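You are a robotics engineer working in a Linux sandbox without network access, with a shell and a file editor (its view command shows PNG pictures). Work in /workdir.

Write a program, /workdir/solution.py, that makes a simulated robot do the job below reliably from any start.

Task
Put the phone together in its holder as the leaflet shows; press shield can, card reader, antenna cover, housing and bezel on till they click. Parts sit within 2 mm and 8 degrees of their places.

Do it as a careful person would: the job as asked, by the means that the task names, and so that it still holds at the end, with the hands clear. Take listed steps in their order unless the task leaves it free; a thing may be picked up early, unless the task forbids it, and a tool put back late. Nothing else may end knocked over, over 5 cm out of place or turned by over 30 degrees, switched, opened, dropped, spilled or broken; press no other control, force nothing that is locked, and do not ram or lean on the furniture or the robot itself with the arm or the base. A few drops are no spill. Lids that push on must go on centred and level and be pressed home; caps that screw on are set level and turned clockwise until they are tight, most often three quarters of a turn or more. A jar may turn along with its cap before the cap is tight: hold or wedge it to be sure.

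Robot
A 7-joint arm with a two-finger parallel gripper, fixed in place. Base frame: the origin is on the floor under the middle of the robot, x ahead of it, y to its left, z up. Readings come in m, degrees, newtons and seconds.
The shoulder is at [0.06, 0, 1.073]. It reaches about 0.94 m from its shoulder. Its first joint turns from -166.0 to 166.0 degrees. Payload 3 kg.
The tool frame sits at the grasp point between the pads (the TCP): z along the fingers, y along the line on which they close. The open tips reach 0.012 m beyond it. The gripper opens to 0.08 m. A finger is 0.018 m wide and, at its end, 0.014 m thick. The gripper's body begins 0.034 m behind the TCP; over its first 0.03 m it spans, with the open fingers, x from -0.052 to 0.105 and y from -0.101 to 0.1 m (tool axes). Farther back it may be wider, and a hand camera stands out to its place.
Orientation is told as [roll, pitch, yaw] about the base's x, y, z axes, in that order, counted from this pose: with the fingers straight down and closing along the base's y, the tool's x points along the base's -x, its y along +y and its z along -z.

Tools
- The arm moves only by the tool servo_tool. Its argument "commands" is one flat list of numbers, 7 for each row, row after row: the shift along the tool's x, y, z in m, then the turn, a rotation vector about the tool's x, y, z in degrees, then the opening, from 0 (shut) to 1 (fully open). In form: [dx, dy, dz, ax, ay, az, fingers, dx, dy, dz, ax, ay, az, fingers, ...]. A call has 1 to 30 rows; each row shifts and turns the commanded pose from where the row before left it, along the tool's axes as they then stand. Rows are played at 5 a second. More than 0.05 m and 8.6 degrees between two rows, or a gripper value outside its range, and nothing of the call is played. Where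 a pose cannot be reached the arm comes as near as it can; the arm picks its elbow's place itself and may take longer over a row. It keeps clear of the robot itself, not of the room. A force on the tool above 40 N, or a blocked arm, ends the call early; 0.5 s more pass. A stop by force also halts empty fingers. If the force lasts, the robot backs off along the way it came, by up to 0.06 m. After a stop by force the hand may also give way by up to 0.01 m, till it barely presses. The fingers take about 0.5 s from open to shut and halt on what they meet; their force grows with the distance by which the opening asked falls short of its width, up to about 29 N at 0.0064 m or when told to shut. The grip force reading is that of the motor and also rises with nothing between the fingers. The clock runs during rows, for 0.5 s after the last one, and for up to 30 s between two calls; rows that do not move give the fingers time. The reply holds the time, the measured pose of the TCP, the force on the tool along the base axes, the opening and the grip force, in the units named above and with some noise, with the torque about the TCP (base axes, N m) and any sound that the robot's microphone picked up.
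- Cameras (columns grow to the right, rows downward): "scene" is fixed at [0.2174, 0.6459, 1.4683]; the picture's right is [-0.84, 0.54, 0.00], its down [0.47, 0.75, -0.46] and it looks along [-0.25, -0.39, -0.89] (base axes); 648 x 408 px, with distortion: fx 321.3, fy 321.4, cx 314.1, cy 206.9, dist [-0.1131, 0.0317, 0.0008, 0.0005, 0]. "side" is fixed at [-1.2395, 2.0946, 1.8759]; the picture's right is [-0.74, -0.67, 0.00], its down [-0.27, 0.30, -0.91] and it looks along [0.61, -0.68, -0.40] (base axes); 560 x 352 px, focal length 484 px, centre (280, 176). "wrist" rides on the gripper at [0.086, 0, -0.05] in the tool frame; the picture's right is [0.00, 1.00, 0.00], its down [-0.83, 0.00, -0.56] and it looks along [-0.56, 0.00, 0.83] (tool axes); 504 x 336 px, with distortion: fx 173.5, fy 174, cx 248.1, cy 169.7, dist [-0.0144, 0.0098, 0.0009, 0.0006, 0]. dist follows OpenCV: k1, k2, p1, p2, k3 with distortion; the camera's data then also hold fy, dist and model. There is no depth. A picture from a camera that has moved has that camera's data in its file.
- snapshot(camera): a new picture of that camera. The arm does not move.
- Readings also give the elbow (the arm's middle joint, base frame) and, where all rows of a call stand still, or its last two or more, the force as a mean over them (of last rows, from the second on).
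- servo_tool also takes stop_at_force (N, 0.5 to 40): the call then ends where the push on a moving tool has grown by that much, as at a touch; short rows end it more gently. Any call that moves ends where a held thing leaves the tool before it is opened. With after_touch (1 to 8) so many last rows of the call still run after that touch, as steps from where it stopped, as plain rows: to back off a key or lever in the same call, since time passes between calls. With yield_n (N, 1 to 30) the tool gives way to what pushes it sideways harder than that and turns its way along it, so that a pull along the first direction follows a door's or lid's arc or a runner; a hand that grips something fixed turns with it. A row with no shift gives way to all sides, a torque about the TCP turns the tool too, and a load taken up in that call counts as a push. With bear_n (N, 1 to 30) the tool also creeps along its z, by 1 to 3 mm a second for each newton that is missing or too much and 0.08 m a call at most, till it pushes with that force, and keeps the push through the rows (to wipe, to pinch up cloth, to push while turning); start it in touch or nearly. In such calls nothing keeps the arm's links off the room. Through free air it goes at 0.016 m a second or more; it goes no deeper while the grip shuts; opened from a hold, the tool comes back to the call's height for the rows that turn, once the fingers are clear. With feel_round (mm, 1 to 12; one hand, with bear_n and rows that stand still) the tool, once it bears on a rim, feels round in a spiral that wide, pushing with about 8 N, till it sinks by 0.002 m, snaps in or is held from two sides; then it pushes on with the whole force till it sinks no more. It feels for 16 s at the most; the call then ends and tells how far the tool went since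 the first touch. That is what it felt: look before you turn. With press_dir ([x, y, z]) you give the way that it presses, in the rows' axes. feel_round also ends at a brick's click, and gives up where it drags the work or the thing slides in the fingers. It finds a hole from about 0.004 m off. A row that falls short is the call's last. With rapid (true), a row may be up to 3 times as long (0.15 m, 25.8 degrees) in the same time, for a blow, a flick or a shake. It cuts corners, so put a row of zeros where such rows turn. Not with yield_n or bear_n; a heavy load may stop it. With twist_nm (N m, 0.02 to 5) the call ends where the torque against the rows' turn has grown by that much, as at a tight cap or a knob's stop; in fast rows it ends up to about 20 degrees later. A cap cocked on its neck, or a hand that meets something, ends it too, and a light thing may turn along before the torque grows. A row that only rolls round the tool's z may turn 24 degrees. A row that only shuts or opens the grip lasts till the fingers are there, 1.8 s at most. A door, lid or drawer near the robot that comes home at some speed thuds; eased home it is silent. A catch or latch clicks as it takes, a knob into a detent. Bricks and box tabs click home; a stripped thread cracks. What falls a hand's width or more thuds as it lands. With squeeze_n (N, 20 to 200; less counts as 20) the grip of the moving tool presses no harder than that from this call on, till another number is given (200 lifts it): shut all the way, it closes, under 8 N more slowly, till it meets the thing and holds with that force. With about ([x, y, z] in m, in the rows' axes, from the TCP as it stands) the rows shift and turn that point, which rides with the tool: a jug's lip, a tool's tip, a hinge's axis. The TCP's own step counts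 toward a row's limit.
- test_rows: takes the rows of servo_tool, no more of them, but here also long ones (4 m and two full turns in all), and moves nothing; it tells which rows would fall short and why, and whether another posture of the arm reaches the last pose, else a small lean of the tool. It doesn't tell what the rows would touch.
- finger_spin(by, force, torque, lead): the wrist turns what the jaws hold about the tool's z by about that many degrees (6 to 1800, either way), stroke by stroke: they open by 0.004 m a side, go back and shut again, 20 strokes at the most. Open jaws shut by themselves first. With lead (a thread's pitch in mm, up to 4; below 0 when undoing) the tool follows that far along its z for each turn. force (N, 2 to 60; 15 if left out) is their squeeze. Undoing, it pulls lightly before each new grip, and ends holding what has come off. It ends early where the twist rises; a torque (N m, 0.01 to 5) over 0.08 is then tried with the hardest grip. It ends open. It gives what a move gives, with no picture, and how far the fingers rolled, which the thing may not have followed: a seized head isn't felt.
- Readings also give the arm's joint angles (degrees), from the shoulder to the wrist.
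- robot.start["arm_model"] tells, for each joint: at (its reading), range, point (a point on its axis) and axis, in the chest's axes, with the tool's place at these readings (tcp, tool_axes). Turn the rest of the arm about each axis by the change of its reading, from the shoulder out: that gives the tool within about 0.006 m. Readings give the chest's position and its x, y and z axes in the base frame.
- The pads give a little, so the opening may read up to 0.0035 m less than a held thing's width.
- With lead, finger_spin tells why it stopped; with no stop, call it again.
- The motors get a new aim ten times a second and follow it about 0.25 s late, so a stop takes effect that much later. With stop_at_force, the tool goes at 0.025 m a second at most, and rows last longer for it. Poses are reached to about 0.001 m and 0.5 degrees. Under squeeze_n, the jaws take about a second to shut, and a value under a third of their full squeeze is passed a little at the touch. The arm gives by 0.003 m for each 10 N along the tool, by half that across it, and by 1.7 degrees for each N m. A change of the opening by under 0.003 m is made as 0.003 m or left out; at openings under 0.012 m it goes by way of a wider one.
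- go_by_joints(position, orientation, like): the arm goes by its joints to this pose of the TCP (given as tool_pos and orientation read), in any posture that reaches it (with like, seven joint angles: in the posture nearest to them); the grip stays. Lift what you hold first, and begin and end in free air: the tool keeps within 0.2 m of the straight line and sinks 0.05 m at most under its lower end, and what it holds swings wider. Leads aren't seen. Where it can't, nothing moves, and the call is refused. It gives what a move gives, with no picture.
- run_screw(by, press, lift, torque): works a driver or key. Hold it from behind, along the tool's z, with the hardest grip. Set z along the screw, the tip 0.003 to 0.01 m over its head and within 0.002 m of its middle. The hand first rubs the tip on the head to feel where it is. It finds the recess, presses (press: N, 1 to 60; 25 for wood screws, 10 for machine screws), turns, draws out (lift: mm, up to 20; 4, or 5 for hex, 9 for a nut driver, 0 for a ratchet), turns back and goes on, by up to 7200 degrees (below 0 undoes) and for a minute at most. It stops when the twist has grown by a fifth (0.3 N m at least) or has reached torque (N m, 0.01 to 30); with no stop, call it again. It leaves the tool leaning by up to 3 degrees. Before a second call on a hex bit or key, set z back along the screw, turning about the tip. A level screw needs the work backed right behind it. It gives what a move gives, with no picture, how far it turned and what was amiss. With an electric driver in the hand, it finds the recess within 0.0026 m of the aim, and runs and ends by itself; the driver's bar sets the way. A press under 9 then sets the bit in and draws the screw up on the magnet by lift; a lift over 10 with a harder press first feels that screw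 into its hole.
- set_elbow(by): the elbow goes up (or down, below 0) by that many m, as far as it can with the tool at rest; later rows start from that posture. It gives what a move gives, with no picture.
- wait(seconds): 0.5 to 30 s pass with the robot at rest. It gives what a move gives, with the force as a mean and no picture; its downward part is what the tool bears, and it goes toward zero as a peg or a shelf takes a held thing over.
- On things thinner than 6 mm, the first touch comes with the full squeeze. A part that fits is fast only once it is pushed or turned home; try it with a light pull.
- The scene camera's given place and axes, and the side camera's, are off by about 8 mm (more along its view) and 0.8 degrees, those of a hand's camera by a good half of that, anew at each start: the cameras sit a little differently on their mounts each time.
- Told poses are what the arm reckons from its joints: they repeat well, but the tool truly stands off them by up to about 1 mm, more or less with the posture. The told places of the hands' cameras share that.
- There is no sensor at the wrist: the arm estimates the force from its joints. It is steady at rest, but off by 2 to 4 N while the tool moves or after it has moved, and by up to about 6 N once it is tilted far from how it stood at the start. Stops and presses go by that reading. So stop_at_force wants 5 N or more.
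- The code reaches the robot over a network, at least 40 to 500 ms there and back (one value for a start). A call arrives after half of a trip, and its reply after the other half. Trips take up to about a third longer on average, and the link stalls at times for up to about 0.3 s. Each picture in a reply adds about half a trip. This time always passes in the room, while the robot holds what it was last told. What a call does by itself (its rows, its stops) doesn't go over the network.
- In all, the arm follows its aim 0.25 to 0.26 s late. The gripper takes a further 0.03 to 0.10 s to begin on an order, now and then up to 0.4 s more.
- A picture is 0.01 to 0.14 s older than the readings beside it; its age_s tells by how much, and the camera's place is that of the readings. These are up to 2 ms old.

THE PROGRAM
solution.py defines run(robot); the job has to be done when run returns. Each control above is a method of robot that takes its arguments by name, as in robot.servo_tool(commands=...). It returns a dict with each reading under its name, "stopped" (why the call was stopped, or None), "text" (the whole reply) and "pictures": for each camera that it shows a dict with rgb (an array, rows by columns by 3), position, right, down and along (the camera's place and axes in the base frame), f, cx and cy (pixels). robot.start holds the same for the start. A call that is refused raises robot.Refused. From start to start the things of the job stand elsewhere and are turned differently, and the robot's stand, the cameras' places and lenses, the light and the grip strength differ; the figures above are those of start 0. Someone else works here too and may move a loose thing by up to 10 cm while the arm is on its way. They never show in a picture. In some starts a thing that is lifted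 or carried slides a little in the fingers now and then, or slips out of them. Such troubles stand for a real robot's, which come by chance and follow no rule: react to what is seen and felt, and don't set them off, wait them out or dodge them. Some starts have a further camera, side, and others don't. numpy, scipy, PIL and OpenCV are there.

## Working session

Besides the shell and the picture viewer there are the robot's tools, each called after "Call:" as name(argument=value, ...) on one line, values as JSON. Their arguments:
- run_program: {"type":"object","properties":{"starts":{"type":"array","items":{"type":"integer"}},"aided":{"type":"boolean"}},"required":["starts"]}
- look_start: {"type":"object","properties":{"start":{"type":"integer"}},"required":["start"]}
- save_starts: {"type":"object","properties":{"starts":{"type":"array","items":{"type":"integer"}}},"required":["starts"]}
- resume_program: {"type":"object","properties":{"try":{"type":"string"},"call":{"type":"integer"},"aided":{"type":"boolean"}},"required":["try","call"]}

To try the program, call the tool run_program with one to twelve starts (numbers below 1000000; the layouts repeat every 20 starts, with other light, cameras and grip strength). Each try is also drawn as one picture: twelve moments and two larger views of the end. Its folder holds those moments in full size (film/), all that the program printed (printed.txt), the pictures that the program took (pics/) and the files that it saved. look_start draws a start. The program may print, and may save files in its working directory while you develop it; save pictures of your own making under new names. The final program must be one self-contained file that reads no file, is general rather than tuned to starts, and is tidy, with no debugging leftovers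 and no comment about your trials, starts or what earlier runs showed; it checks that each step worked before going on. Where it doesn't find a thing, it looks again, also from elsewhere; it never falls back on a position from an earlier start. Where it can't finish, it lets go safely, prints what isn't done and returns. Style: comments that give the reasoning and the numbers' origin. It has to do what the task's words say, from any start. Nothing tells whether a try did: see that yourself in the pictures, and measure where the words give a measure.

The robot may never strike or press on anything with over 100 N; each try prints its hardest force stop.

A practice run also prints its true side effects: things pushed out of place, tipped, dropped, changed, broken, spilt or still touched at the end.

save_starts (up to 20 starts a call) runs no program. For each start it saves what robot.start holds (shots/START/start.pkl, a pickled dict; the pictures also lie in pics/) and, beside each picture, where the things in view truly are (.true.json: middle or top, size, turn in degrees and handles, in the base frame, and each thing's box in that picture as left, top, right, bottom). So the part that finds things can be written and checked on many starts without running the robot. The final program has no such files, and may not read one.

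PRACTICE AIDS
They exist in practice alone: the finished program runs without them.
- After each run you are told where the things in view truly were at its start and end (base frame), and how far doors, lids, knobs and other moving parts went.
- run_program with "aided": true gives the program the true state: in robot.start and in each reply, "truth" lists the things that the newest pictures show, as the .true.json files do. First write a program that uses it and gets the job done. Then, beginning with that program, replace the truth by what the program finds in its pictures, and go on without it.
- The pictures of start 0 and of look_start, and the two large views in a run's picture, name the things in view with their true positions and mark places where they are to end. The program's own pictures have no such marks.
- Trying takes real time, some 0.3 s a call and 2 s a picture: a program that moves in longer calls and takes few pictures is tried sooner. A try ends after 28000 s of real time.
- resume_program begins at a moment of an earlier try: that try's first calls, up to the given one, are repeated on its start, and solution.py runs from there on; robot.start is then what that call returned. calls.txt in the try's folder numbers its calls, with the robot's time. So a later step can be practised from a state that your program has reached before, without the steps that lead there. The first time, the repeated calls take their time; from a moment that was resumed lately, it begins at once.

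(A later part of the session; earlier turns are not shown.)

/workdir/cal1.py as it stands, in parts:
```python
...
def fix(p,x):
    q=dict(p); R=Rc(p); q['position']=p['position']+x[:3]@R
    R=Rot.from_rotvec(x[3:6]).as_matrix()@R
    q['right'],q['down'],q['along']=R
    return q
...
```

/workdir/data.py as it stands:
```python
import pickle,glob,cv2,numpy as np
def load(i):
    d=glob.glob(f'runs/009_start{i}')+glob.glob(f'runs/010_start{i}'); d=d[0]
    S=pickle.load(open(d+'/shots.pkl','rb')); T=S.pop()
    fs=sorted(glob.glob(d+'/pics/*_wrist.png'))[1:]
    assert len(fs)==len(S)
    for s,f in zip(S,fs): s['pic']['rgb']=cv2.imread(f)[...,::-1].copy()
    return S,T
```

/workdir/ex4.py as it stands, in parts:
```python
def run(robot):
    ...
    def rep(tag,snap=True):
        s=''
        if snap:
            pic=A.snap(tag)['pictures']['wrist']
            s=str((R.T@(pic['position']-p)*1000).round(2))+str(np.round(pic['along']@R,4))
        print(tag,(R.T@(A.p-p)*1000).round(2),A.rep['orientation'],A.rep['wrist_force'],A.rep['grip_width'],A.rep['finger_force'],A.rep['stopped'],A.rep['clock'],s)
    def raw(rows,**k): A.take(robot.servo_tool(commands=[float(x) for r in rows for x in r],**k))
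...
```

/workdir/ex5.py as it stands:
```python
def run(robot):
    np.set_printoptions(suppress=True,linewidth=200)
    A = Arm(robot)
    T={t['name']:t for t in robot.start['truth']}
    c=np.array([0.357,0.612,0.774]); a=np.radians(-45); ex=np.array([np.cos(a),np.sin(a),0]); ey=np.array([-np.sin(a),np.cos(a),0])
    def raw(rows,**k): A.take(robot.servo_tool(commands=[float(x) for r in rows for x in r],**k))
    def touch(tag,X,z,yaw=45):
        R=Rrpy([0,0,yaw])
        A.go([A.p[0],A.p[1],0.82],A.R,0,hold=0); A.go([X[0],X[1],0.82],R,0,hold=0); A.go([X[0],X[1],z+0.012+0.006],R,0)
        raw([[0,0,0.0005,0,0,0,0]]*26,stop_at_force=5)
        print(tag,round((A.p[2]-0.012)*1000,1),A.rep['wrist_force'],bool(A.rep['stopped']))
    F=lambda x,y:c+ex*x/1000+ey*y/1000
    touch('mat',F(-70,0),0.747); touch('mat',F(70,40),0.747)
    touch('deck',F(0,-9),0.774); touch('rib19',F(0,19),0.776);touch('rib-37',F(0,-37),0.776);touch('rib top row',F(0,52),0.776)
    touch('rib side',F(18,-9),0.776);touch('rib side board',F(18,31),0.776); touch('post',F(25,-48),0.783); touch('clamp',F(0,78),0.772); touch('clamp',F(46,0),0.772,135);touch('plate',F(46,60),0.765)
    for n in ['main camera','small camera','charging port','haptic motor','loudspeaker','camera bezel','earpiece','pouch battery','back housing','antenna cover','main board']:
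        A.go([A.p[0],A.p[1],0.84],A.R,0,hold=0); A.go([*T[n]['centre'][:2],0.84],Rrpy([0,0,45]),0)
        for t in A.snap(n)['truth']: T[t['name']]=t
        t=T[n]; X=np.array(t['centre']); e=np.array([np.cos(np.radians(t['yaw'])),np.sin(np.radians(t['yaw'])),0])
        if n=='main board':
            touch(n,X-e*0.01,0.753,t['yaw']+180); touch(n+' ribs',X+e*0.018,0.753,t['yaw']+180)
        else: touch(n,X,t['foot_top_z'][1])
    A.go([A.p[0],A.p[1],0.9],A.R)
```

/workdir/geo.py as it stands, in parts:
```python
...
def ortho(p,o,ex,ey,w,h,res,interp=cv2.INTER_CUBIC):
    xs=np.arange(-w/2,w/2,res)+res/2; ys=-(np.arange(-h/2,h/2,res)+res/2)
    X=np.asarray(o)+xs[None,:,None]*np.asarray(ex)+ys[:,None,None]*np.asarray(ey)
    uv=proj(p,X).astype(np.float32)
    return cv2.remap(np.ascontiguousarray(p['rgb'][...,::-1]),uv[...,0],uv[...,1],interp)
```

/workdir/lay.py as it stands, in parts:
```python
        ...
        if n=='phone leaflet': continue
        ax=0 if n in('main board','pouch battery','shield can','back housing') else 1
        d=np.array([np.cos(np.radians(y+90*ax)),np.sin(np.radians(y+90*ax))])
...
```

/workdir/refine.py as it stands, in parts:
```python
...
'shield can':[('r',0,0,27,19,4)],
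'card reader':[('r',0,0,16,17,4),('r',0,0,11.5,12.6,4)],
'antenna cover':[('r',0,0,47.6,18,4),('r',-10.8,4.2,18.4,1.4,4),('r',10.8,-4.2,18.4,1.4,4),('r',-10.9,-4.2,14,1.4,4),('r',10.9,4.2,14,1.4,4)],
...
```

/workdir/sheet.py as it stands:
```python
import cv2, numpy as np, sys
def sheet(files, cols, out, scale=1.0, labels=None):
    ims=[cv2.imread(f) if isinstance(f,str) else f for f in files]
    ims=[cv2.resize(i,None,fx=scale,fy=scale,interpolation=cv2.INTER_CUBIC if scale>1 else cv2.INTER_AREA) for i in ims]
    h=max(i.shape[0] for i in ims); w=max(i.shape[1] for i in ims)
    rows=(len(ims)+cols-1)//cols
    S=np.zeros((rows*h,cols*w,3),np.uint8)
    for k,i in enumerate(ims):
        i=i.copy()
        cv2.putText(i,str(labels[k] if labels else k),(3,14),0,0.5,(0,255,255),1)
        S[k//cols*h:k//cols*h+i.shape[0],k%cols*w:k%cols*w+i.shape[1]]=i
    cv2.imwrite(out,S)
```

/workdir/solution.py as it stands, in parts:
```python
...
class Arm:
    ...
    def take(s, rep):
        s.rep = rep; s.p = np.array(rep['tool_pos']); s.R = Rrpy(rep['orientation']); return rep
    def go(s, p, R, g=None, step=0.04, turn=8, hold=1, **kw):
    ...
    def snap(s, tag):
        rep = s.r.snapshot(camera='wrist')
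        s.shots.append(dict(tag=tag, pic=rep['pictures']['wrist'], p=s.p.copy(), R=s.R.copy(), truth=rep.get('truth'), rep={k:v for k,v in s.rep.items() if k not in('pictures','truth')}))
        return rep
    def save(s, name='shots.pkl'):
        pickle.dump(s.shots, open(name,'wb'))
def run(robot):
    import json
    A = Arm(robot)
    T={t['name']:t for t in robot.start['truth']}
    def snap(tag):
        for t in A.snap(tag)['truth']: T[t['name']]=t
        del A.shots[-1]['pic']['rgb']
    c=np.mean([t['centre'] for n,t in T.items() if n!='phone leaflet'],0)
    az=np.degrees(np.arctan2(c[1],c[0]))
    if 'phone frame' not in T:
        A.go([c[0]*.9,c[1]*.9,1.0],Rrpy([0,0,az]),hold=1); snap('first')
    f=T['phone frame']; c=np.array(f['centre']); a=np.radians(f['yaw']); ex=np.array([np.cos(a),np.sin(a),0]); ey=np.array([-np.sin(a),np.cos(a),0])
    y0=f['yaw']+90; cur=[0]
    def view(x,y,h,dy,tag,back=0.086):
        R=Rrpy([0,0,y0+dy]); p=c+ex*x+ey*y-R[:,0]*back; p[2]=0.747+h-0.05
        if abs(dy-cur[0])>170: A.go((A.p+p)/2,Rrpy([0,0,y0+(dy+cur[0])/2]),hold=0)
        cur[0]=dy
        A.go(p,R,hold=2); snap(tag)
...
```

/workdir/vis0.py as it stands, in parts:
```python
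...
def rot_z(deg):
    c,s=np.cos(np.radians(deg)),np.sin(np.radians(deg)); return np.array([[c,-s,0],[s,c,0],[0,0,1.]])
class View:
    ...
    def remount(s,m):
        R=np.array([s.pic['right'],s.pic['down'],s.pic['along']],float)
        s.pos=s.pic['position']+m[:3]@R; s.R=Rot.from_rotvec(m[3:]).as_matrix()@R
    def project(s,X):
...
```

View /workdir/v/a.png

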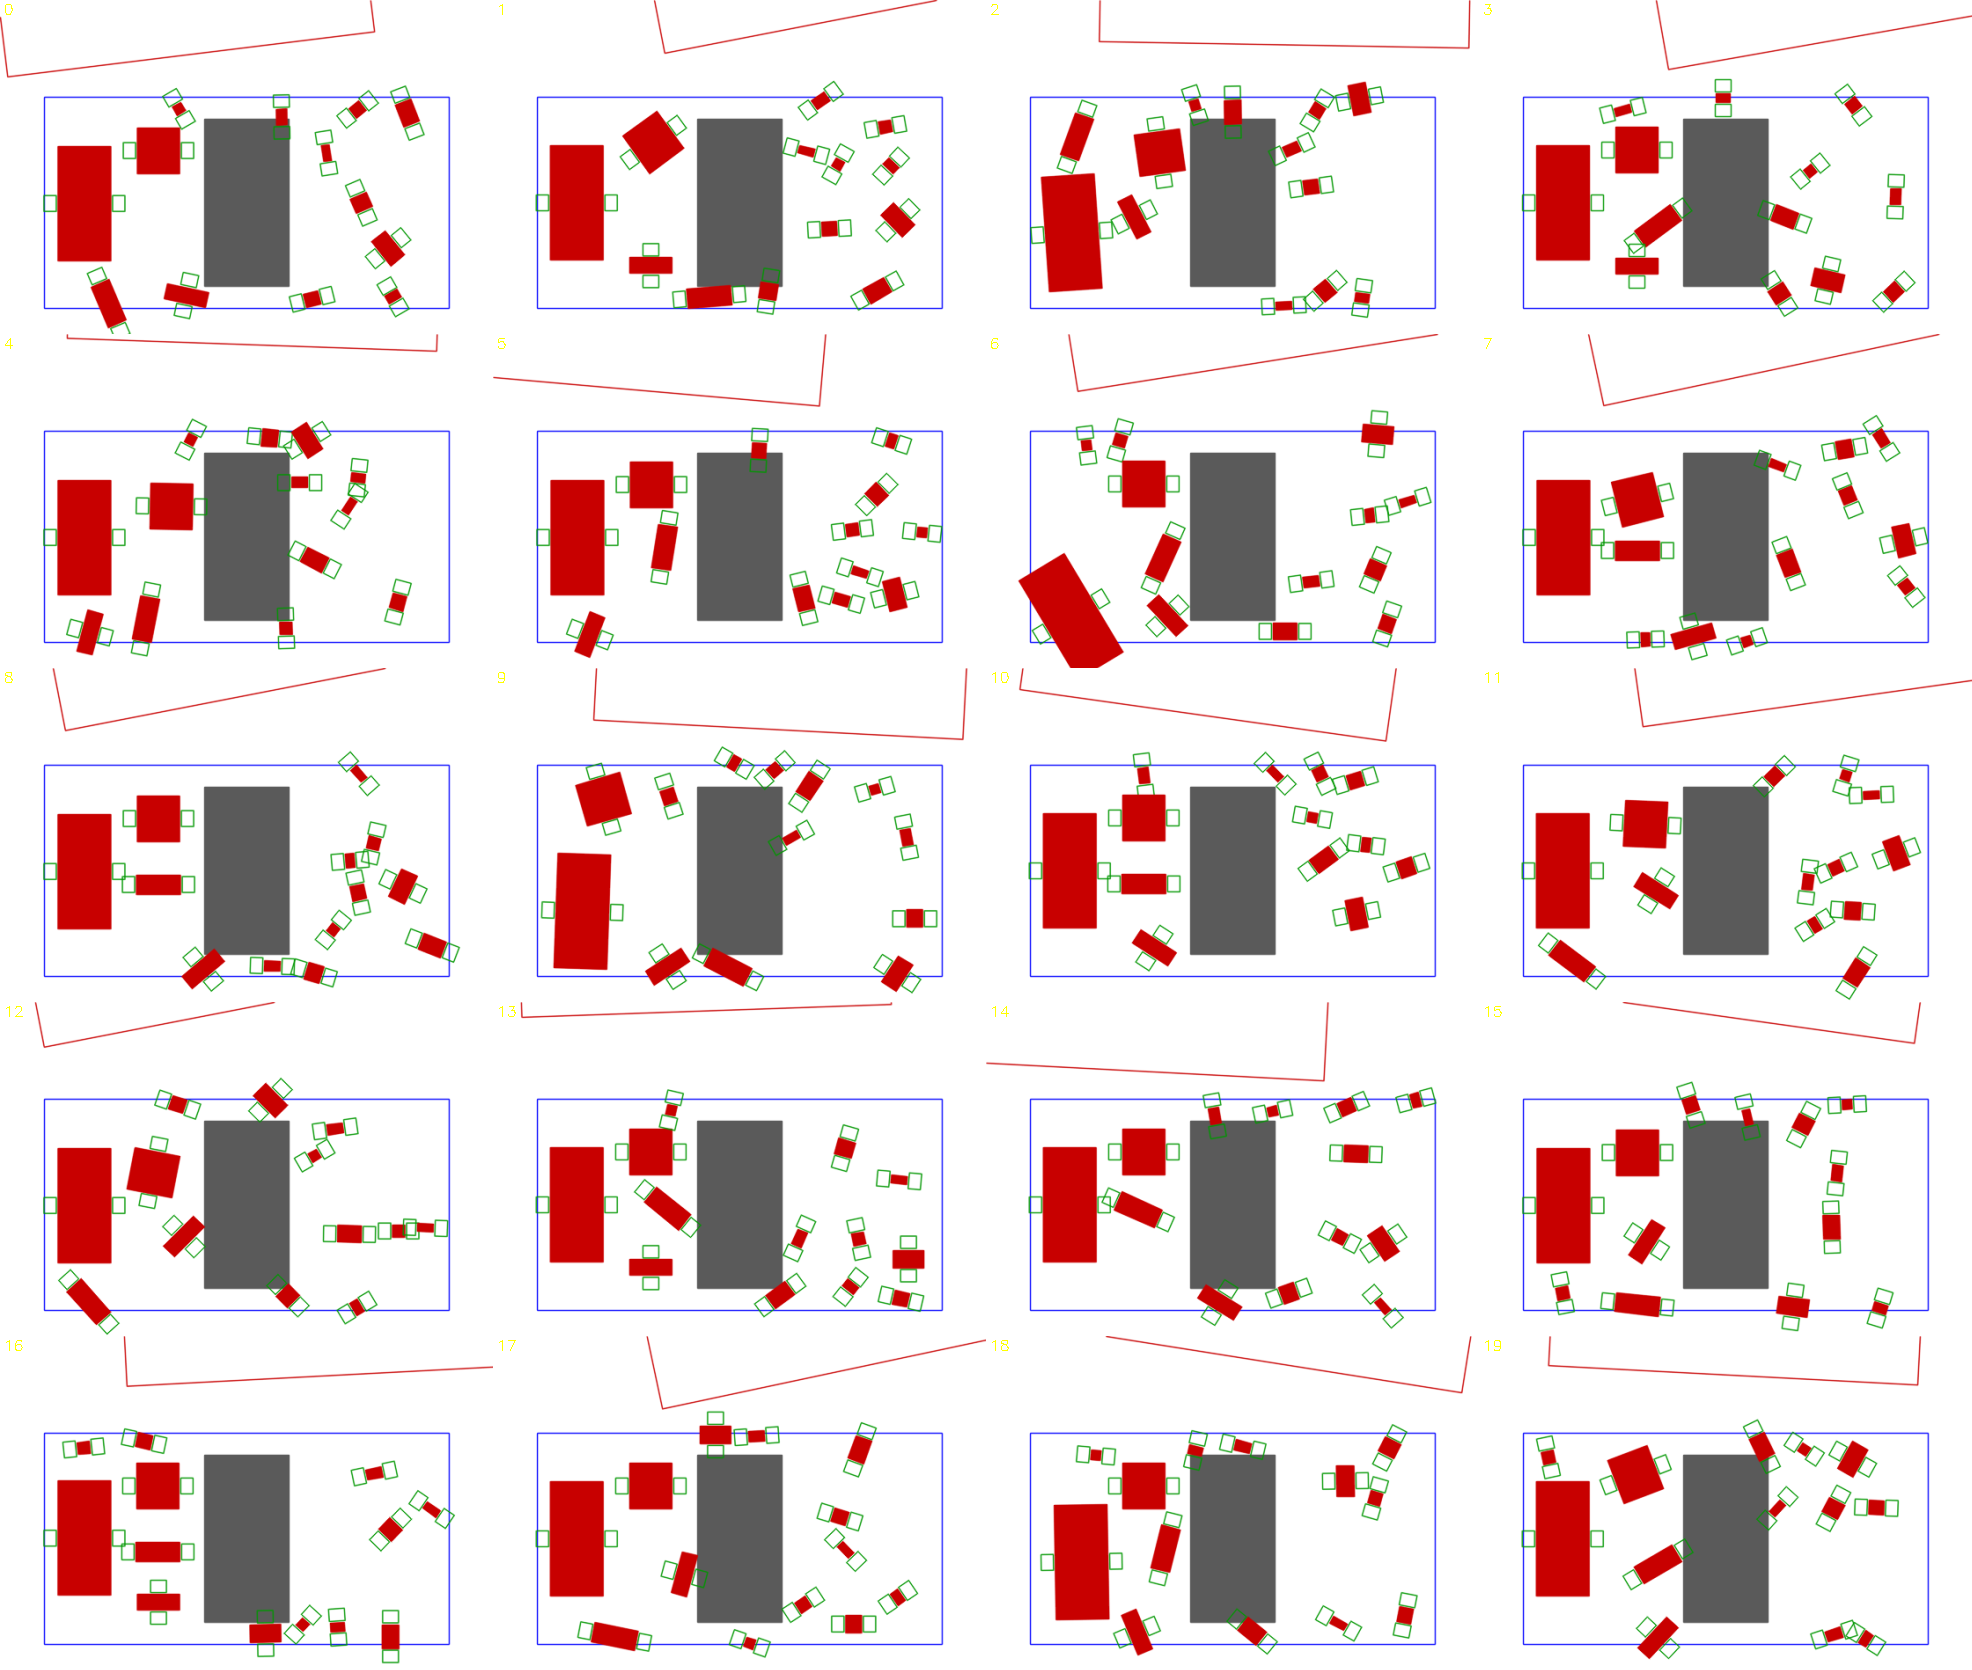

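```bash
cd /workdir && cat > f1.py <<'E'
from cal1 import *
from data import load
from vis0 import rot_z
from sheet import sheet
C=pickle.load(open('cal20.pkl','rb'))
ims=[]
for n in (8,11,3):
    S,T=load(n); x=C[n]; R=rot_z(x[8])
    S=[s for s in S if s['tag']=='cal']
    acc=[]
    for s in S[1:]:
        p=fix(s['pic'],x)
        acc.append(ortho(p,[x[6],x[7],0.7744],R[:,0],R[:,1],0.11,0.19,0.0002))
    ims.append(np.clip(acc[5].astype(float)*1.6,0,255).astype(np.uint8))
sheet(ims,3,'v/a.png',1)
E
python3 f1.py; ls runs/004_start2/pics runs/005_start2/pics | head -60
```

```text
runs/004_start2/pics:
000_scene.json
000_scene.png
000_side.json
000_side.png
000_wrist.json
000_wrist.png
002_wrist.json
002_wrist.png
004_wrist.json
004_wrist.png
006_wrist.json
006_wrist.png
009_wrist.json
009_wrist.png
011_wrist.json
011_wrist.png
013_wrist.json
013_wrist.png

runs/005_start2/pics:
000_scene.json
000_scene.png
000_side.json
000_side.png
000_wrist.json
000_wrist.png
004_wrist.json
004_wrist.png
006_wrist.json
006_wrist.png
008_wrist.json
008_wrist.png
011_wrist.json
011_wrist.png
013_wrist.json
013_wrist.png
015_wrist.json
015_wrist.png
018_wrist.json
018_wrist.png
020_wrist.json
020_wrist.png
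022_wrist.json
022_wrist.png
025_wrist.json
025_wrist.png
027_wrist.json
027_wrist.png
032_wrist.json
032_wrist.png
034_wrist.json
034_wrist.png
036_wrist.json
036_wrist.png
043_wrist.json
043_wrist.png
045_wrist.json
045_wrist.png
047_wrist.json
```

View /workdir/v/a.png

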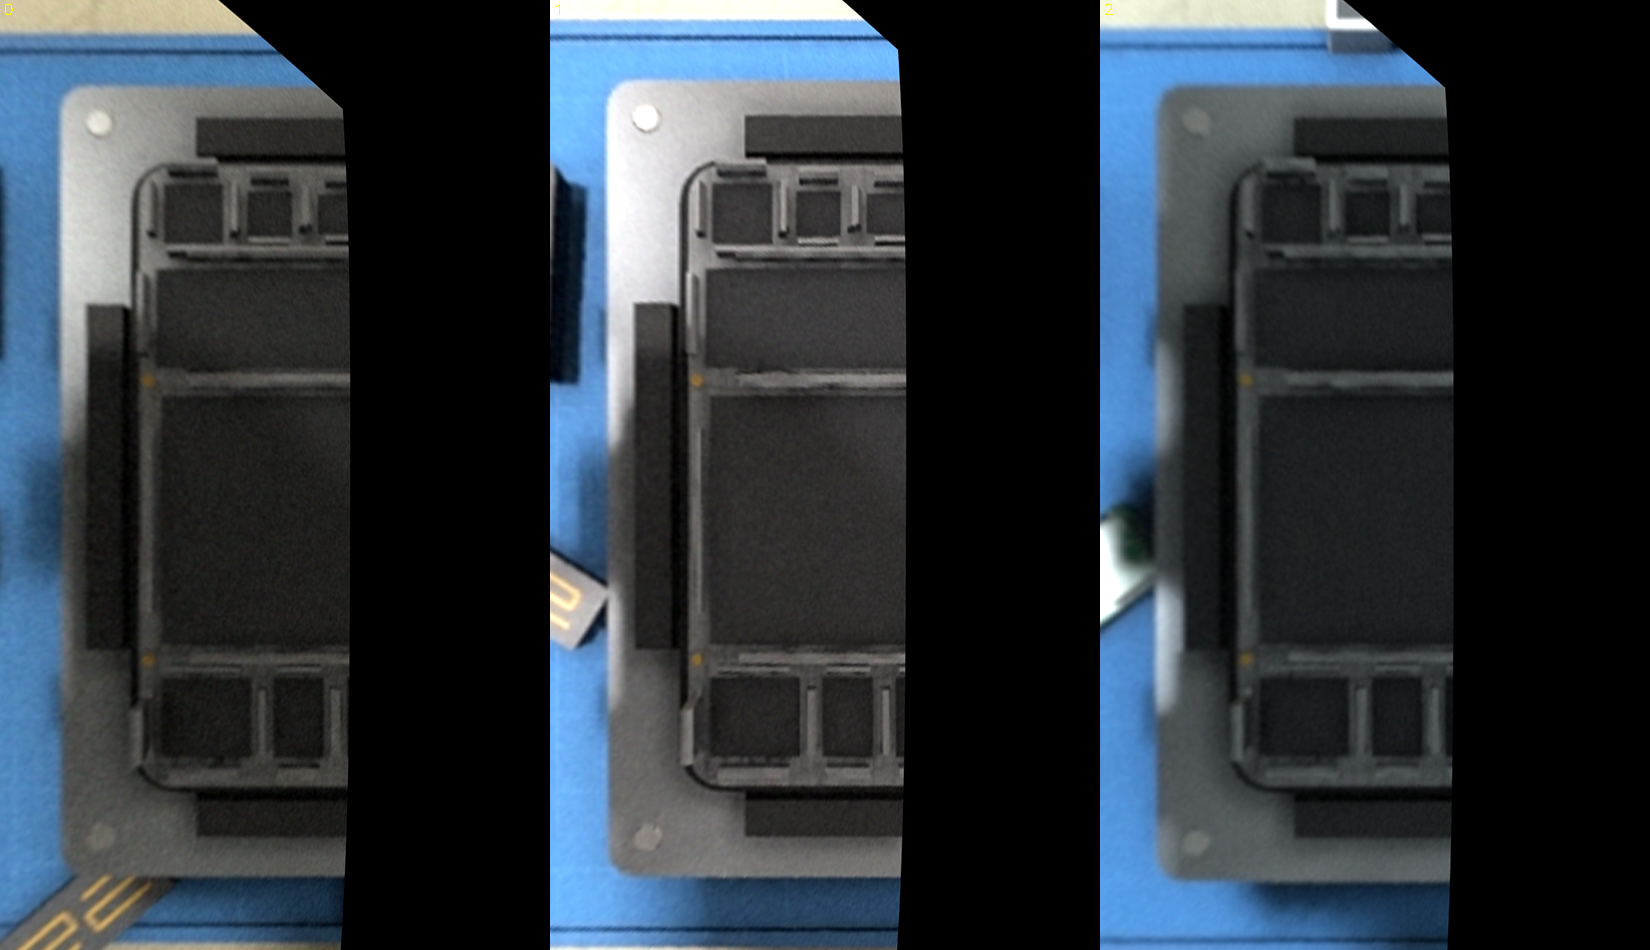

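```bash
mkdir -p /workdir/src && cd /workdir/src && cat > core.py <<'E'
import itertools, pickle, time
import cv2
import numpy as np
from scipy.optimize import least_squares
from scipy.spatial.transform import Rotation as Rot
np.set_printoptions(suppress=True,linewidth=200,precision=2)
DOWN = np.diag([-1.0, 1.0, -1.0])
TIP=12.1; DECK=27.4
def spin(deg):
    c,s=np.cos(np.radians(deg)),np.sin(np.radians(deg)); return np.array([[c,-s,0],[s,c,0],[0,0,1.]])
def wrap(a,period=360): return (a+period/2)%period-period/2
UP=np.array([0,0,1.])
class Arm:
    def __init__(s,robot):
        s.robot=robot; s.heading=robot.start['orientation'][2]; s.read(robot.start); s.aim=s.axes; s.opening=s.width; s.n=0
    def read(s,r):
        s.reply=r; s.p=np.array(r['tool_pos'])*1000
        s.axes=Rot.from_euler('xyz',r['orientation'],degrees=True).as_matrix()@DOWN
        s.yaw=s.heading+wrap(r['orientation'][2]-s.heading)
        s.width=r['grip_width']*1000; s.force=np.array(r['wrist_force']); return r
    def rows(s,shift,turn=(0,0,0),step=40):
        turn=np.array(turn,float); shift=np.array(shift,float)
        n=int(max(1,np.ceil(np.linalg.norm(shift)/step),np.ceil(np.linalg.norm(turn)/8)))
        out=[]
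        for _ in range(n):
            out.append([*(s.aim.T@shift/n/1000),*(s.aim.T@turn/n),s.opening/80])
            s.aim=Rot.from_rotvec(turn/n,degrees=True).as_matrix()@s.aim
        return out
    def play(s,rows,rest=1,**kw):
        rows=rows+[[0]*6+[s.opening/80]]*rest
        for i in range(0,len(rows),30):
            r=s.read(s.robot.servo_tool(commands=[float(v) for row in rows[i:i+30] for v in row],**kw))
            if r['stopped']: break
        return r['stopped']
    def move(s,p,heading=None,opening=None,rest=1,step=40,**kw):
        if opening is not None: s.opening=opening
        turn=np.zeros(3)
        if heading is not None:
            turn=Rot.from_matrix(spin(s.heading)@DOWN@s.aim.T).as_rotvec(degrees=True)+UP*(heading-s.heading); s.heading=heading
        st=s.play(s.rows(p-s.p,turn,step),rest,**kw)
        return st
    def error(s,p,heading):
        return p-s.p,Rot.from_matrix(spin(heading)@DOWN@s.axes.T).as_rotvec(degrees=True)
    def settle(s,p,heading,tol=0.12,tries=6,log=False):
        for k in range(tries):
            e,t=s.error(p,heading)
            if log: print('   settle',k,e,t)
            if k and np.hypot(*e[:2])<tol and np.abs(t).max()<0.16: break
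            s.heading=heading
            s.play(s.rows(e+UP*4,t)+s.rows([0,0,0])+s.rows(-UP*4,step=1.4))
        return k
    def touch(s,depth,force=5,step=0.5):
        while depth>0:
            d=min(depth,29*step); depth-=d
            st=s.play(s.rows(-UP*d,step=step),rest=0,stop_at_force=force)
            if st: return st
    def grip(s,opening,**kw):
        s.opening=opening; return s.play([],rest=3,**kw)
    def picture(s): return s.robot.snapshot(camera='wrist')
class View:
    def __init__(s,pic,mount):
        s.pic=pic; s.rgb=pic['rgb'].astype(np.float32)
        sm=cv2.GaussianBlur(s.rgb,(0,0),0.6)
        s.gx=cv2.Scharr(sm,-1,1,0)/32; s.gy=cv2.Scharr(sm,-1,0,1)/32
        s.remount(mount)
    def remount(s,m):
        R=np.array([s.pic['right'],s.pic['down'],s.pic['along']],float)
        s.pos=np.array(s.pic['position'])*1000+m[:3]@R; s.R=Rot.from_rotvec(m[3:6],degrees=True).as_matrix()@R
        return s
    def project(s,X):
        p=s.pic; c=(X-s.pos)@s.R.T
        z=np.maximum(c[...,2],1); x=c[...,0]/z; y=c[...,1]/z
        k1,k2,p1,p2,k3=p.get('dist',np.zeros(5)); r=x*x+y*y; g=1+k1*r+k2*r*r
        return np.stack([(x*g+2*p1*x*y+p2*(r+2*x*x))*p['f']+p['cx'],(y*g+p1*(r+2*y*y)+2*p2*x*y)*p.get('fy',p['f'])+p['cy']],-1)
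    def dot(s,X,r):
        uv=s.project(X); k=s.pic['f']/((X-s.pos)@s.R[2]); n=int(r*k)+1; u,v=uv.astype(int)
        if min(u,v)<n or u>503-n or v>222: return None
        im=s.rgb[v-n:v+n+1,u-n:u+n+1]; y=(im[...,0]+im[...,1])/2-im[...,2]; y=y-np.median(y)
        g=cv2.GaussianBlur(y,(0,0),1); j,i=np.unravel_index(g.argmax(),g.shape)
        if g.max()<10: return None
        yy,xx=np.mgrid[:2*n+1,:2*n+1]
        w=np.clip(y-0.25*g.max(),0,None)*(np.hypot(xx-i,yy-j)<2*k+2)
        return np.array([u-n+(w*xx).sum()/w.sum(),v-n+(w*yy).sum()/w.sum()])
def samp(im,uv):
    q=uv.reshape(-1,uv.shape[-2]*uv.shape[-3],2).astype(np.float32)
    return cv2.remap(im,q,None,cv2.INTER_CUBIC).reshape(uv.shape[:-1]+(-1,))
def edges(shapes,L=3.0):
    P=[];T=[]; k=(np.arange(4)+.5)/4
    for sh in shapes:
        kind,cx,cy,w,h,z=sh[:6]
        if kind=='o':
            n=8; a=2*np.pi*(np.arange(n)[:,None]+k)/n
            P+=list(np.stack([cx+w/2*np.cos(a),cy+w/2*np.sin(a),z+0*a],-1)); T+=list(np.stack([-np.sin(a),np.cos(a),0*a],-1))
        else:
            m=sh[6] if len(sh)>6 else 0.6
            for (tx,ty),ln,off in(((1,0),w,h),((0,1),h,w),((-1,0),w,h),((0,-1),h,w)):
                ln=ln-2*m
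                if ln<2: continue
                n=max(1,round(ln/L)); u=((np.arange(n)[:,None]+k)/n-.5)*ln
                P+=list(np.stack([cx+tx*u+ty*off/2,cy+ty*u-tx*off/2,z+0*u],-1)); T+=list(np.broadcast_to([tx,ty,0],(n,4,3)))
    return np.array(P),np.array(T,float)
def place(P,poses):
    poses=np.atleast_2d(poses); a=np.radians(poses[:,3])[:,None,None]; c,s=np.cos(a),np.sin(a)
    return np.stack([c*P[...,0]-s*P[...,1],s*P[...,0]+c*P[...,1],P[...,2]+0*a],-1)+poses[:,None,None,:3]
def contrast(v,E,poses,ref):
    P,T=E; uv=v.project(place(P,poses)); t=v.project(place(P+T*.1,ref))-v.project(place(P,ref)); t/=np.linalg.norm(t,axis=-1,keepdims=True)
    g=samp(v.gx,uv)*t[...,1:]-samp(v.gy,uv)*t[...,:1]
    return np.linalg.norm(g.mean(-2),axis=-1)
def score(vs,E,poses,ref): return sum(np.log1p(contrast(v,E,poses,ref)/4).mean(-1) for v in vs)/len(vs)
def fit(vs,E,pose,step,n=7):
    pose=np.array(pose,float); step=np.array(step,float)
    G=np.array(list(itertools.product(*[(-2,-1,0,1,2) if s else (0,) for s in step])))
    for i in range(n):
        c=pose+G*step; sc=score(vs,E,c,pose); pose=c[sc.argmax()]; step=step*0.5
    return pose,sc.max()
DOTS=np.array([[x,y,0] for x in(-25.6,25.6) for y in (19,-37)])
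M={'main camera':[('r',0,0,14,14,5.8),('o',0,0,10.4,0,8)],
'small camera':[('r',0,0,11,11,5.9),('o',0,0,8,0,8)],
'earpiece':[('r',0,0,16,10,6),('r',0,0,11.6,5.6,6)],
'loudspeaker':[('r',0,0,20,18,5.5),('r',0,0,15.3,12.3,5.5)],
'charging port':[('r',0,0,12,18,5),('r',0,-5,9,8,5),('r',0,5.2,7.2,3.2,5)],
'haptic motor':[('r',0,0,9,18,5.5),('r',0,0,5.2,12,5.5)],
'main board':[('r',0,0,50,22,3.6),('r',-10,0,23.4,15.6,6.2,1.5),('r',-13,0,11.8,11.8,6.2),('r',-2.6,0,5.8,8.8,6.2)],
'pouch battery':[('r',0,0,48,52,7.5),('r',0,21.2,44.2,6,7.5),('r',0,-15.5,27,7.8,7.5)],
'shield can':[('r',0,0,27,19,4.2)],
'card reader':[('r',0,0,16,17,4),('r',0,0,11.4,12.4,4)],
'antenna cover':[('r',0,0,48,18,4),('r',-10.8,4.2,18.4,1.4,4),('r',10.8,-4.2,18.4,1.4,4),('r',-10.9,-4.2,14,1.4,4),('r',10.9,4.2,14,1.4,4)],
'back housing':[('r',0,0,60,130,14,10),('r',-8.5,52.5,29.5,14.3,14)],
'camera bezel':[('r',0,0,35,20,5.6,4),('o',-7.3,0,13,0,5.6),('o',-7.3,0,10.8,0,5.6),('o',7.7,0,9.6,0,5.6),('o',7.7,0,7.6,0,5.6)]}
# name: seat x, y, z over deck, size, grip axis, period, tip height
SEAT={'small camera':(-1.2,52.5,0,(11,11,8),1,90,2.7),'main camera':(-16.5,52.5,0,(14,14,8),1,90,2.7),'earpiece':(15.6,52.5,0,(16,10,6),1,180,2.7),
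'loudspeaker':(-14,-48.5,0,(20,18,5.5),1,180,2.6),'charging port':(4.6,-48.5,0,(12,18,5),1,360,2.4),'haptic motor':(17.7,-48.5,0,(9,18,5.5),1,180,2.6),
'antenna cover':(0,-48.5,6,(48,18,4),1,180,1),'main board':(0,31.5,0,(50,22,6),0,360,1.2),'shield can':(-10,31.5,3.6,(27,19,4.4),0,180,1.2),
'card reader':(14.5,31.5,3.6,(16,17,4),1,180,1.2),'pouch battery':(0,-9,0,(48,52,7.5),0,360,3),'back housing':(0,0,0,(60,130,14),0,360,5),'camera bezel':(-8.5,52.5,12,(35,20,5.6),1,360,2)}
class Job:
    def __init__(s,robot):
        s.a=Arm(robot); s.mount=np.zeros(6); s.T={}; s.truth(robot.start); s.shots=[]
    def truth(s,r):
        for t in r.get('truth') or []: s.T[t['name']]=t
    def pose_true(s,n):
        t=s.T[n]; return np.array([t['centre'][0]*1000,t['centre'][1]*1000,s.mat,t['yaw']])
    def snap(s,tag=''):
        r=s.a.picture(); s.truth(r); v=View(r['pictures']['wrist'],s.mount)
        s.shots.append(dict(tag=tag,pic={k:x for k,x in v.pic.items() if k!='rgb'},p=s.a.p,axes=s.a.axes,mount=s.mount.copy(),width=s.a.width)); return v
    def at(s,x,y,z=0): return s.frame[:3]+spin(s.frame[3])@[x,y,z]
    def look(s,X,heading,h,back=86,tag=''):
        s.a.move(X+spin(heading)@[back,0,h-50],heading,rest=2); return s.snap(tag)
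    def calibrate(s,views):
        x=np.r_[s.mount,s.frame[[0,1,3]]]
        pts=lambda x:DOTS@spin(x[8]).T+[x[6],x[7],s.frame[2]]
        for r in(9,4):
            obs=[(v,j,v.remount(x).dot(pts(x)[j],r)) for v in views for j in range(4)]; obs=[o for o in obs if o[2] is not None]
            res=lambda x:np.concatenate([v.remount(x).project(pts(x)[j])-uv for v,j,uv in obs])
            x=least_squares(res,x,loss='soft_l1',f_scale=0.3).x
        s.mount=x[:6]; s.frame[[0,1,3]]=x[6:]; e=np.hypot(*res(x).reshape(-1,2).T)
        print('cal',len(obs),x,np.median(e).round(2),e.max().round(2))
    def setup(s):
        a=s.a; s.mat=747.
        if 'phone frame' not in s.T:
            c=np.mean([t['centre'] for n,t in s.T.items() if n!='phone leaflet'],0)*1000
            a.move(np.array([c[0]*.9,c[1]*.9,1000]),np.degrees(np.arctan2(c[1],c[0]))); s.snap()
        s.frame=s.pose_true('phone frame')+[0,0,DECK,0]; h0=s.h0=s.frame[3]+90
        s.look(s.at(0,-120),h0,250)
        V=[]
        for dh in(0,-90,0,90,170):
            V.append(s.look(s.at(0,0),h0+dh,88,0)); V.append(s.look(s.at(0,-10),h0+dh,88))
        s.calibrate(V)
        a.move(s.at(0,-9,40),h0,0); a.move(s.at(0,-9,TIP+6)); print(a.touch(12)); s.frame[2]=a.p[2]-TIP; print('deck',s.frame[2],a.force); s.mat=s.frame[2]-DECK
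        a.move(s.at(0,-9,40))
        s.calibrate(V)
    def local_frame(s,v):
        P=DOTS@spin(s.frame[3]).T+s.frame[:3]; obs=[(j,v.dot(P[j],3.5)) for j in range(4)]; obs=[o for o in obs if o[1] is not None]
        res=lambda x:np.concatenate([v.project(spin(x[2])@DOTS[j]+[x[0],x[1],s.frame[2]])-uv for j,uv in obs]+[[(x[2]-s.frame[3])*3]])
        x=least_squares(res,s.frame[[0,1,3]],loss='soft_l1',f_scale=0.3).x
        print('  local frame',len(obs),spin(-s.frame[3])@(np.r_[x[:2]-s.frame[:2],0]),round(x[2]-s.frame[3],2),res(x))
        return np.array([x[0],x[1],s.frame[2],x[2]])
    def pick(s,n):
        a=s.a; sx,sy,sz,size,ax,per,tip=SEAT[n]; pose=s.pose_true(n); E=edges(M[n])
        az=np.degrees(np.arctan2(pose[1],pose[0]))
        opts=[]
        for k in range(-8,9):
            for rel in((90,-90) if ax else(0,180)):
                h=pose[3]+90+rel+k*per
                if -100<h-az<180: opts.append((abs(h-s.h0-30)+(60 if rel in(-90,180) else 0),h,rel))
        _,h,rel=min(opts)
        a.move(np.r_[a.p[:2],s.mat+70])
        v=s.look(pose[:3],h,112,tag='close '+n); v=s.look(s.pose_true(n)[:3],h,112,tag='close '+n)
        p0=s.pose_true(n); pose,sc=fit([v],E,p0,[1.2,1.2,0,2]); print(n,'fit',pose-p0,round(sc,2),'heading',h-s.h0,rel)
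        h+=wrap(pose[3]+90+rel-h,per)
        a.move(np.r_[pose[:2],s.mat+70],h,size[ax]+8)
        a.move(pose[:3]+UP*(TIP+size[2]+3)); k=a.settle(pose[:3]+UP*(TIP+4),h,log=True)
        st=a.touch(8); print('  mat',round(a.p[2]-TIP-s.mat,2),st,a.force,a.error(pose[:3],h)); z=a.p[2]
        k=a.settle(np.r_[pose[:2],z+tip],h,log=True)
        a.grip(0,squeeze_n=20); s.tip=a.p[2]-z
        s.off=spin(-a.yaw)@(np.r_[pose[:2]-a.p[:2],0])
        print('  grip',a.width,a.reply['finger_force'],'tip',round(s.tip,2),'off',s.off,a.force)
        s.snap('held '+n)
        a.move(a.p+UP*10,step=4,rest=0); a.move(np.r_[a.p[:2],s.mat+75]); s.snap('lifted '+n); print('  lifted',a.width,s.T[n])
        return rel
    def put(s,n,rel,dev=(0,0)):
        a=s.a; sx,sy,sz,size,ax,per,tip=SEAT[n]; h=s.h0+rel
        v=s.look(s.at(0,-10),h,88,tag='frame '+n); f=s.local_frame(v)
        h=f[3]+90+rel; p=f[:3]+spin(f[3])@[sx+dev[0],sy+dev[1],sz+TIP+s.tip]-spin(h)@[s.off[0],0,0]
        a.move(np.r_[p[:2],a.p[2]],h); a.move(p+UP*8); a.settle(p+UP*5,h,log=True); s.snap('hover '+n)
        st=a.touch(10); print('  put',dev,'err',spin(-f[3])@(a.p-p),st,a.force,a.width,a.reply['text'][-200:] if 'lick' in a.reply['text'] else '')
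        s.snap('down '+n)
        return p,h
    def release(s,n):
        a=s.a; a.grip(a.width+6); a.move(a.p+UP*12,step=4,rest=0); a.move(np.r_[a.p[:2],s.mat+75]); s.snap('after '+n); t=s.T[n]
        print('  truth',spin(-s.T['phone frame']['yaw'])@(np.array(t['centre'])-s.T['phone frame']['centre'])*1000,wrap(t['yaw']-s.T['phone frame']['yaw']),t['tilt'],t['foot_top_z'])
    def save(s): pickle.dump((s.shots,s.frame,s.mount,s.T),open('shots.pkl','wb'))
E
cat > e1.py <<'E'
def run(robot):
    J=Job(robot); J.setup(); a=J.a
    n='small camera'
    rel=J.pick(n)
    for dev in[(0,0),(.5,0),(1,0),(1.5,0),(2,0),(-.5,0),(-1,0),(-1.5,0),(0,.5),(0,1),(0,1.5),(0,-1),(0,0)]:
        J.put(n,rel,dev); a.move(a.p+UP*12,step=4,rest=0); a.move(np.r_[a.p[:2],J.mat+75])
    J.put(n,rel); print(a.reply['text']); J.release(n)
    J.save()
E
cat core.py e1.py > ../solution.py
```

```text
(no output)
```

Call:
run_program(starts=[11], aided=true)

```text
start 11: the program ran to its end; ended at 484 s after 265 calls; force stops 0; side effects: none; picture: runs/011_start11/film.png
truly, at the start (base frame, m): main camera middle [0.59, 0.455, 0.751], turned -111.0 degrees; small camera middle [0.672, 0.521, 0.751], turned -62.0 degrees; earpiece middle [0.527, 0.426, 0.75], turned -103.0 degrees; loudspeaker middle [0.569, 0.407, 0.75], turned -139.0 degrees; charging port middle [0.556, 0.466, 0.749], turned 128.0 degrees; haptic motor middle [0.677, 0.485, 0.75], turned 47.0 degrees; main board middle [0.303, 0.592, 0.75], turned 98.0 degrees; pouch battery middle [0.472, 0.643, 0.751], turned 132.0 degrees; shield can middle [0.522, 0.354, 0.749], turned 13.0 degrees; card reader middle [0.614, 0.578, 0.749], turned 89.0 degrees; antenna cover middle [0.427, 0.581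, 0.749], turned 103.0 degrees; back housing middle [0.368, 0.672, 0.754], turned -45.0 degrees; camera bezel middle [0.65, 0.418, 0.75], turned -114.0 degrees
truly, at the end (base frame, m): earpiece middle [0.527, 0.426, 0.75], turned -103.0 degrees; loudspeaker middle [0.569, 0.407, 0.75], turned -139.0 degrees; charging port middle [0.556, 0.466, 0.749], turned 128.0 degrees; main board middle [0.303, 0.592, 0.75], turned 98.0 degrees; pouch battery middle [0.472, 0.643, 0.751], turned 132.0 degrees; shield can middle [0.522, 0.354, 0.749], turned 13.0 degrees; card reader middle [0.614, 0.578, 0.749], turned 89.0 degrees; antenna cover middle [0.383, 0.544, 0.749], turned 108.0 degrees; back housing middle [0.368, 0.672, 0.754], turned -45.0 degrees; phone frame middle [0.499, 0.541, 0.774], turned -45.0 degrees; work tray middle [0.499, 0.541, 0.756], turned -45.0 degrees; phone leaflet middle [0.774, 0.674, 0.873], turned -37.0 degrees
[-9.42 -3.29 -0.9 ] [0.07 0.35 0.03]
   settle 2 [ 0.68 -4.49  0.3 ] [-0.07 -0.07  0.03]
   settle 3 [ 2.58  0.21 -0.5 ] [-0.07 -0.07  0.03]
   settle 4 [0.08 0.81 0.4 ] [-0.07 -0.07  0.03]
   settle 5 [-0.12  0.91 -0.3 ] [-0.07 -0.07  0.03]
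  put (0, 1) err [ 0.52  0.5  -5.2 ] None [-1.8  1.3  0.7] 0.0 
  local frame 1 [-0.17 -0.07  0.  ] 0.0 [ 0. -0.  0.]
   settle 0 [-10.06  18.61  -4.2 ] [-1.49  0.86 25.94]
   settle 1 [-9.36 -2.99 -1.2 ] [-0.14  0.28  0.23]
   settle 2 [ 0.14 -4.09  0.3 ] [-0.28 -0.14 -0.27]
   settle 3 [ 1.74 -0.69 -0.4 ] [ 0.21 -0.35  0.23]
   settle 4 [1.04 0.71 0.3 ] [ 0.35  0.21 -0.27]
   settle 5 [-0.06  1.41  0.1 ] [-0.07  0.35  0.23]
  put (0, 1.5) err [ 0.75  0.46 -4.1 ] None [-2.2  1.8 -1.6] 0.0 
  local frame 1 [-0.19  0.02  0.  ] 0.0 [-0.  0.  0.]
   settle 0 [-10.07  19.02  -4.4 ] [-1.49  0.86 25.84]
   settle 1 [-9.47 -2.78 -1.  ] [-0.28  0.    0.13]
   settle 2 [-0.17 -4.68  0.  ] [ 0.21 -0.07  0.13]
   settle 3 [ 2.73 -0.68  0.5 ] [ 0.21 -0.07  0.13]
   settle 4 [ 0.73  1.02 -0.8 ] [-0.14  0.57 -0.37]
   settle 5 [-0.87  0.72  0.6 ] [-0.35 -0.21  0.03]
  put (0, -1) err [-0.28 -0.18 -4.8 ] None [-0.7  2.7 -0.6] 0.0 
  local frame 1 [ 0.07 -0.05  0.  ] 0.0 [-0.  0.  0.]
   settle 0 [-10.83  18.2   -3.9 ] [-1.49  0.85 25.74]
   settle 1 [-9.03 -3.4  -0.7 ] [0.   0.   0.23]
   settle 2 [ 0.57 -4.1   0.5 ] [0.   0.   0.23]
   settle 3 [ 2.17 -0.5  -0.4 ] [ 0.    0.   -0.27]
   settle 4 [0.07 1.5  0.1 ] [ 0.    0.   -0.27]
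   settle 5 [-0.43 -0.   -0.4 ] [0.   0.   0.23]
  put (0, 0) err [ 0.65 -0.19 -5.  ] None [-0.6  2.6  1.9] 0.0 
  local frame 1 [-0.15 -0.11  0.  ] 0.0 [ 0. -0.  0.]
   settle 0 [-11.13  18.61  -4.4 ] [-1.57  0.8  25.84]
   settle 1 [-8.53 -3.49 -1.1 ] [0.21 0.35 0.23]
   settle 2 [ 0.17 -3.99  0.1 ] [-0.42 -0.   -0.27]
   settle 3 [ 1.67 -0.39  0.3 ] [-0.   -0.14  0.23]
   settle 4 [ 1.07  1.11 -0.5 ] [ 0.   -0.14 -0.27]
   settle 5 [-0.93  0.61  0.  ] [-0.   -0.14  0.23]
  put (0, 0) err [-0.25 -0.13 -4.7 ] None [ 0.4  1.9 -0.7] 0.0 
clock: 478.3
tool_pos: [0.5357, 0.5764, 0.7893]
orientation: [-0.1, 0.4, 135.2]
wrist_force: [0.4, 1.9, -0.7]
moment: [-0.12, 0.01, 0.07]
grip_width: 0.0
finger_force: 24.8
joint angles: [44.6, 57.4, 8.4, 72.2, -9.6, 51.0, -80.0]
elbow: [0.273, 0.2259, 1.1738]
joints allow a turn about the tool's z of: [220.0, -140.0]
chest position: [-0.0, 0.0003, 1.0728]
chest axes: [[1.0, 0.0, 0.0], [0.0, 1.0, 0.0], [0.0, 0.0, 1.0]]
  truth [135.76 104.65 -23.  ] -17.0 0 [0.747, 0.755]
```

```bash
cd /workdir && head -50 runs/011_start11/printed.txt; head -60 runs/011_start11/calls.txt | cut -c1-220
```

```text
cal 28 [ -2.5    2.    -2.67   0.16   0.2   -0.   498.47 539.72 -45.07] 0.18 0.67
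stopped in row 15: the force on the tool changed by as much as was asked; the commanded pose now lies on the row's line, as far along as the tool got
deck 774.3 [-0.6  2.2  2.2]
cal 28 [ -2.5    1.94  -2.58   0.16   0.2   -0.   498.47 539.72 -45.07] 0.18 0.67
small camera fit [ 0.28 -1.31  0.    0.5 ] 2.07 heading 73.0 90
   settle 0 [ 0.18  3.89 -7.4 ] [-0.04  0.09 10.9 ]
   settle 1 [ 0.18  3.79 -7.4 ] [-0.04  0.09 10.9 ]
   settle 2 [ 0.98  2.59 -5.5 ] [0.04 0.13 2.8 ]
   settle 3 [ 0.98  2.69 -5.5 ] [0.04 0.13 1.9 ]
   settle 4 [ 1.68  2.49 -0.4 ] [0.04 0.14 1.  ]
   settle 5 [ 2.08  2.39 -2.1 ] [0.09 0.05 0.5 ]
  mat 0.6 stopped in row 16: the force on the tool changed by as much as was asked; the commanded pose now lies on the row's line, as far along as the tool got [-0.6  1.2  0.4] (array([  0.18,   3.39, -12.7 ]), array([-0.41,  0.12,  0.  ]))
   settle 0 [0.18 3.39 2.7 ] [-0.41  0.12  0.  ]
   settle 1 [0.08 3.49 0.5 ] [-0.41  0.12  0.  ]
   settle 2 [ 0.88  2.29 -1.9 ] [-0.36  0.03  0.1 ]
   settle 3 [ 1.08  2.49 -2.2 ] [-0.31 -0.05  0.1 ]
   settle 4 [ 1.08  2.49 -2.2 ] [-0.31 -0.05  0.1 ]
   settle 5 [ 1.18  3.19 -3.6 ] [-0.31 -0.05  0.1 ]
  grip 0.0 25.0 tip 7.6 off [ 1.93 -2.5   0.  ] [-1.1  2.2  1. ]
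  lifted 0.0 {'name': 'small camera', 'centre': [0.669, 0.519, 0.751], 'size': [0.011, 0.011, 0.008], 'yaw': -62.0, 'tilt': 0, 'foot_top_z': [0.747, 0.755]}
  local frame 1 [ 0.2  -0.01  0.  ] 0.0 [ 0. -0.  0.]
   settle 0 [ 5.28 16.13 -2.3 ] [-1.38  0.69 26.03]
   settle 1 [-5.92  3.93 -1.  ] [-0.21  0.35  0.13]
   settle 2 [-2.42 -2.27 -0.2 ] [-0.28 -0.14  0.13]
   settle 3 [ 1.18 -1.37 -0.5 ] [ 0.14 -0.28 -0.37]
   settle 4 [ 0.58  0.83 -0.1 ] [0.28 0.14 0.13]
   settle 5 [-0.42  0.23  0.2 ] [-0.14  0.28  0.13]
  put (0, 0) err [ 0.03  0.42 -4.7 ] None [ 1.4  2.1 -1.4] 0.0 
  local frame 1 [-0.28 -0.22  0.  ] 0.0 [-0.  0.  0.]
   settle 0 [-10.75  19.97  -4.1 ] [-1.29  0.74 26.03]
   settle 1 [-9.95 -3.53 -0.5 ] [-0.28  0.43  0.23]
   settle 2 [ 0.35 -4.53  0.2 ] [ 0.07 -0.21 -0.27]
   settle 3 [ 2.35 -0.13 -0.3 ] [-0.   -0.14  0.23]
   settle 4 [0.45 0.87 0.7 ] [ 0.   -0.14 -0.27]
   settle 5 [-0.25  0.37 -0.9 ] [0.07 0.21 0.13]
  put (0.5, 0) err [ 0.29 -0.09 -4.8 ] None [1.2 0.5 1.2] 0.0 
  local frame 1 [-0.18 -0.19  0.  ] 0.0 [0. 0. 0.]
   settle 0 [-10.01  18.36  -3.7 ] [-1.35  0.82 25.93]
   settle 1 [-9.71 -2.44  0.  ] [-0.21  0.07  0.13]
   settle 2 [-0.11 -4.34 -0.3 ] [-0.21  0.07  0.03]
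   settle 3 [ 2.19 -1.04 -0.4 ] [ 0.35 -0.07  0.13]
   settle 4 [0.99 1.46 0.  ] [-0.21  0.07  0.13]
   settle 5 [-0.21  0.56 -0.6 ] [-0.21  0.07 -0.37]
  put (1, 0) err [ 0.4   0.03 -5.3 ] None [0.6 3.  0.2] 0.0 
  local frame 1 [-0.26 -0.08  0.  ] 0.0 [-0.  0.  0.]
   settle 0 [-10.13  19.94  -3.7 ] [-1.71  0.84 26.04]
   settle 1 [-9.53 -2.06 -1.4 ] [ 0.28 -0.    0.03]
   settle 2 [-1.03 -4.46  0.3 ] [-0.14  0.14  0.03]
   settle 3 [ 2.77 -0.56 -0.3 ] [-0.14  0.14  0.03]
   settle 4 [0.37 1.14 0.1 ] [-0.   -0.14  0.03]
1 2.7 s servo_tool
2 3.1 s snapshot
3 5.0 s servo_tool
4 5.5 s snapshot
5 8.0 s servo_tool
6 8.3 s snapshot
7 10.2 s servo_tool
8 10.6 s snapshot
9 14.5 s servo_tool
10 14.9 s snapshot
11 17.0 s servo_tool
12 17.4 s snapshot
13 21.2 s servo_tool
14 21.6 s snapshot
15 23.5 s servo_tool
16 23.9 s snapshot
17 27.8 s servo_tool
18 28.2 s snapshot
19 30.3 s servo_tool
20 30.7 s snapshot
21 34.4 s servo_tool
22 34.8 s snapshot
23 36.9 s servo_tool
24 37.2 s snapshot
25 43.1 s servo_tool
26 44.5 s servo_tool
27 48.3 s servo_tool
28 49.6 s servo_tool
29 51.0 s servo_tool
30 53.7 s servo_tool
31 54.1 s snapshot
32 55.4 s servo_tool
33 55.8 s snapshot
34 57.9 s servo_tool
35 59.5 s servo_tool
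36 60.6 s servo_tool
37 62.0 s servo_tool
38 63.1 s servo_tool
39 65.2 s servo_tool
40 66.3 s servo_tool
41 68.9 s servo_tool
42 73.3 s servo_tool
43 74.4 s servo_tool
44 75.5 s servo_tool
45 76.8 s servo_tool
46 77.9 s servo_tool
47 79.0 s servo_tool
48 80.1 s servo_tool
49 82.0 s servo_tool
50 82.4 s snapshot
51 84.0 s servo_tool
52 85.5 s servo_tool
53 85.9 s snapshot
54 88.4 s servo_tool
55 88.8 s snapshot
56 91.2 s servo_tool
57 92.6 s servo_tool
58 95.3 s servo_tool
59 97.4 s servo_tool
60 99.5 s servo_tool
```

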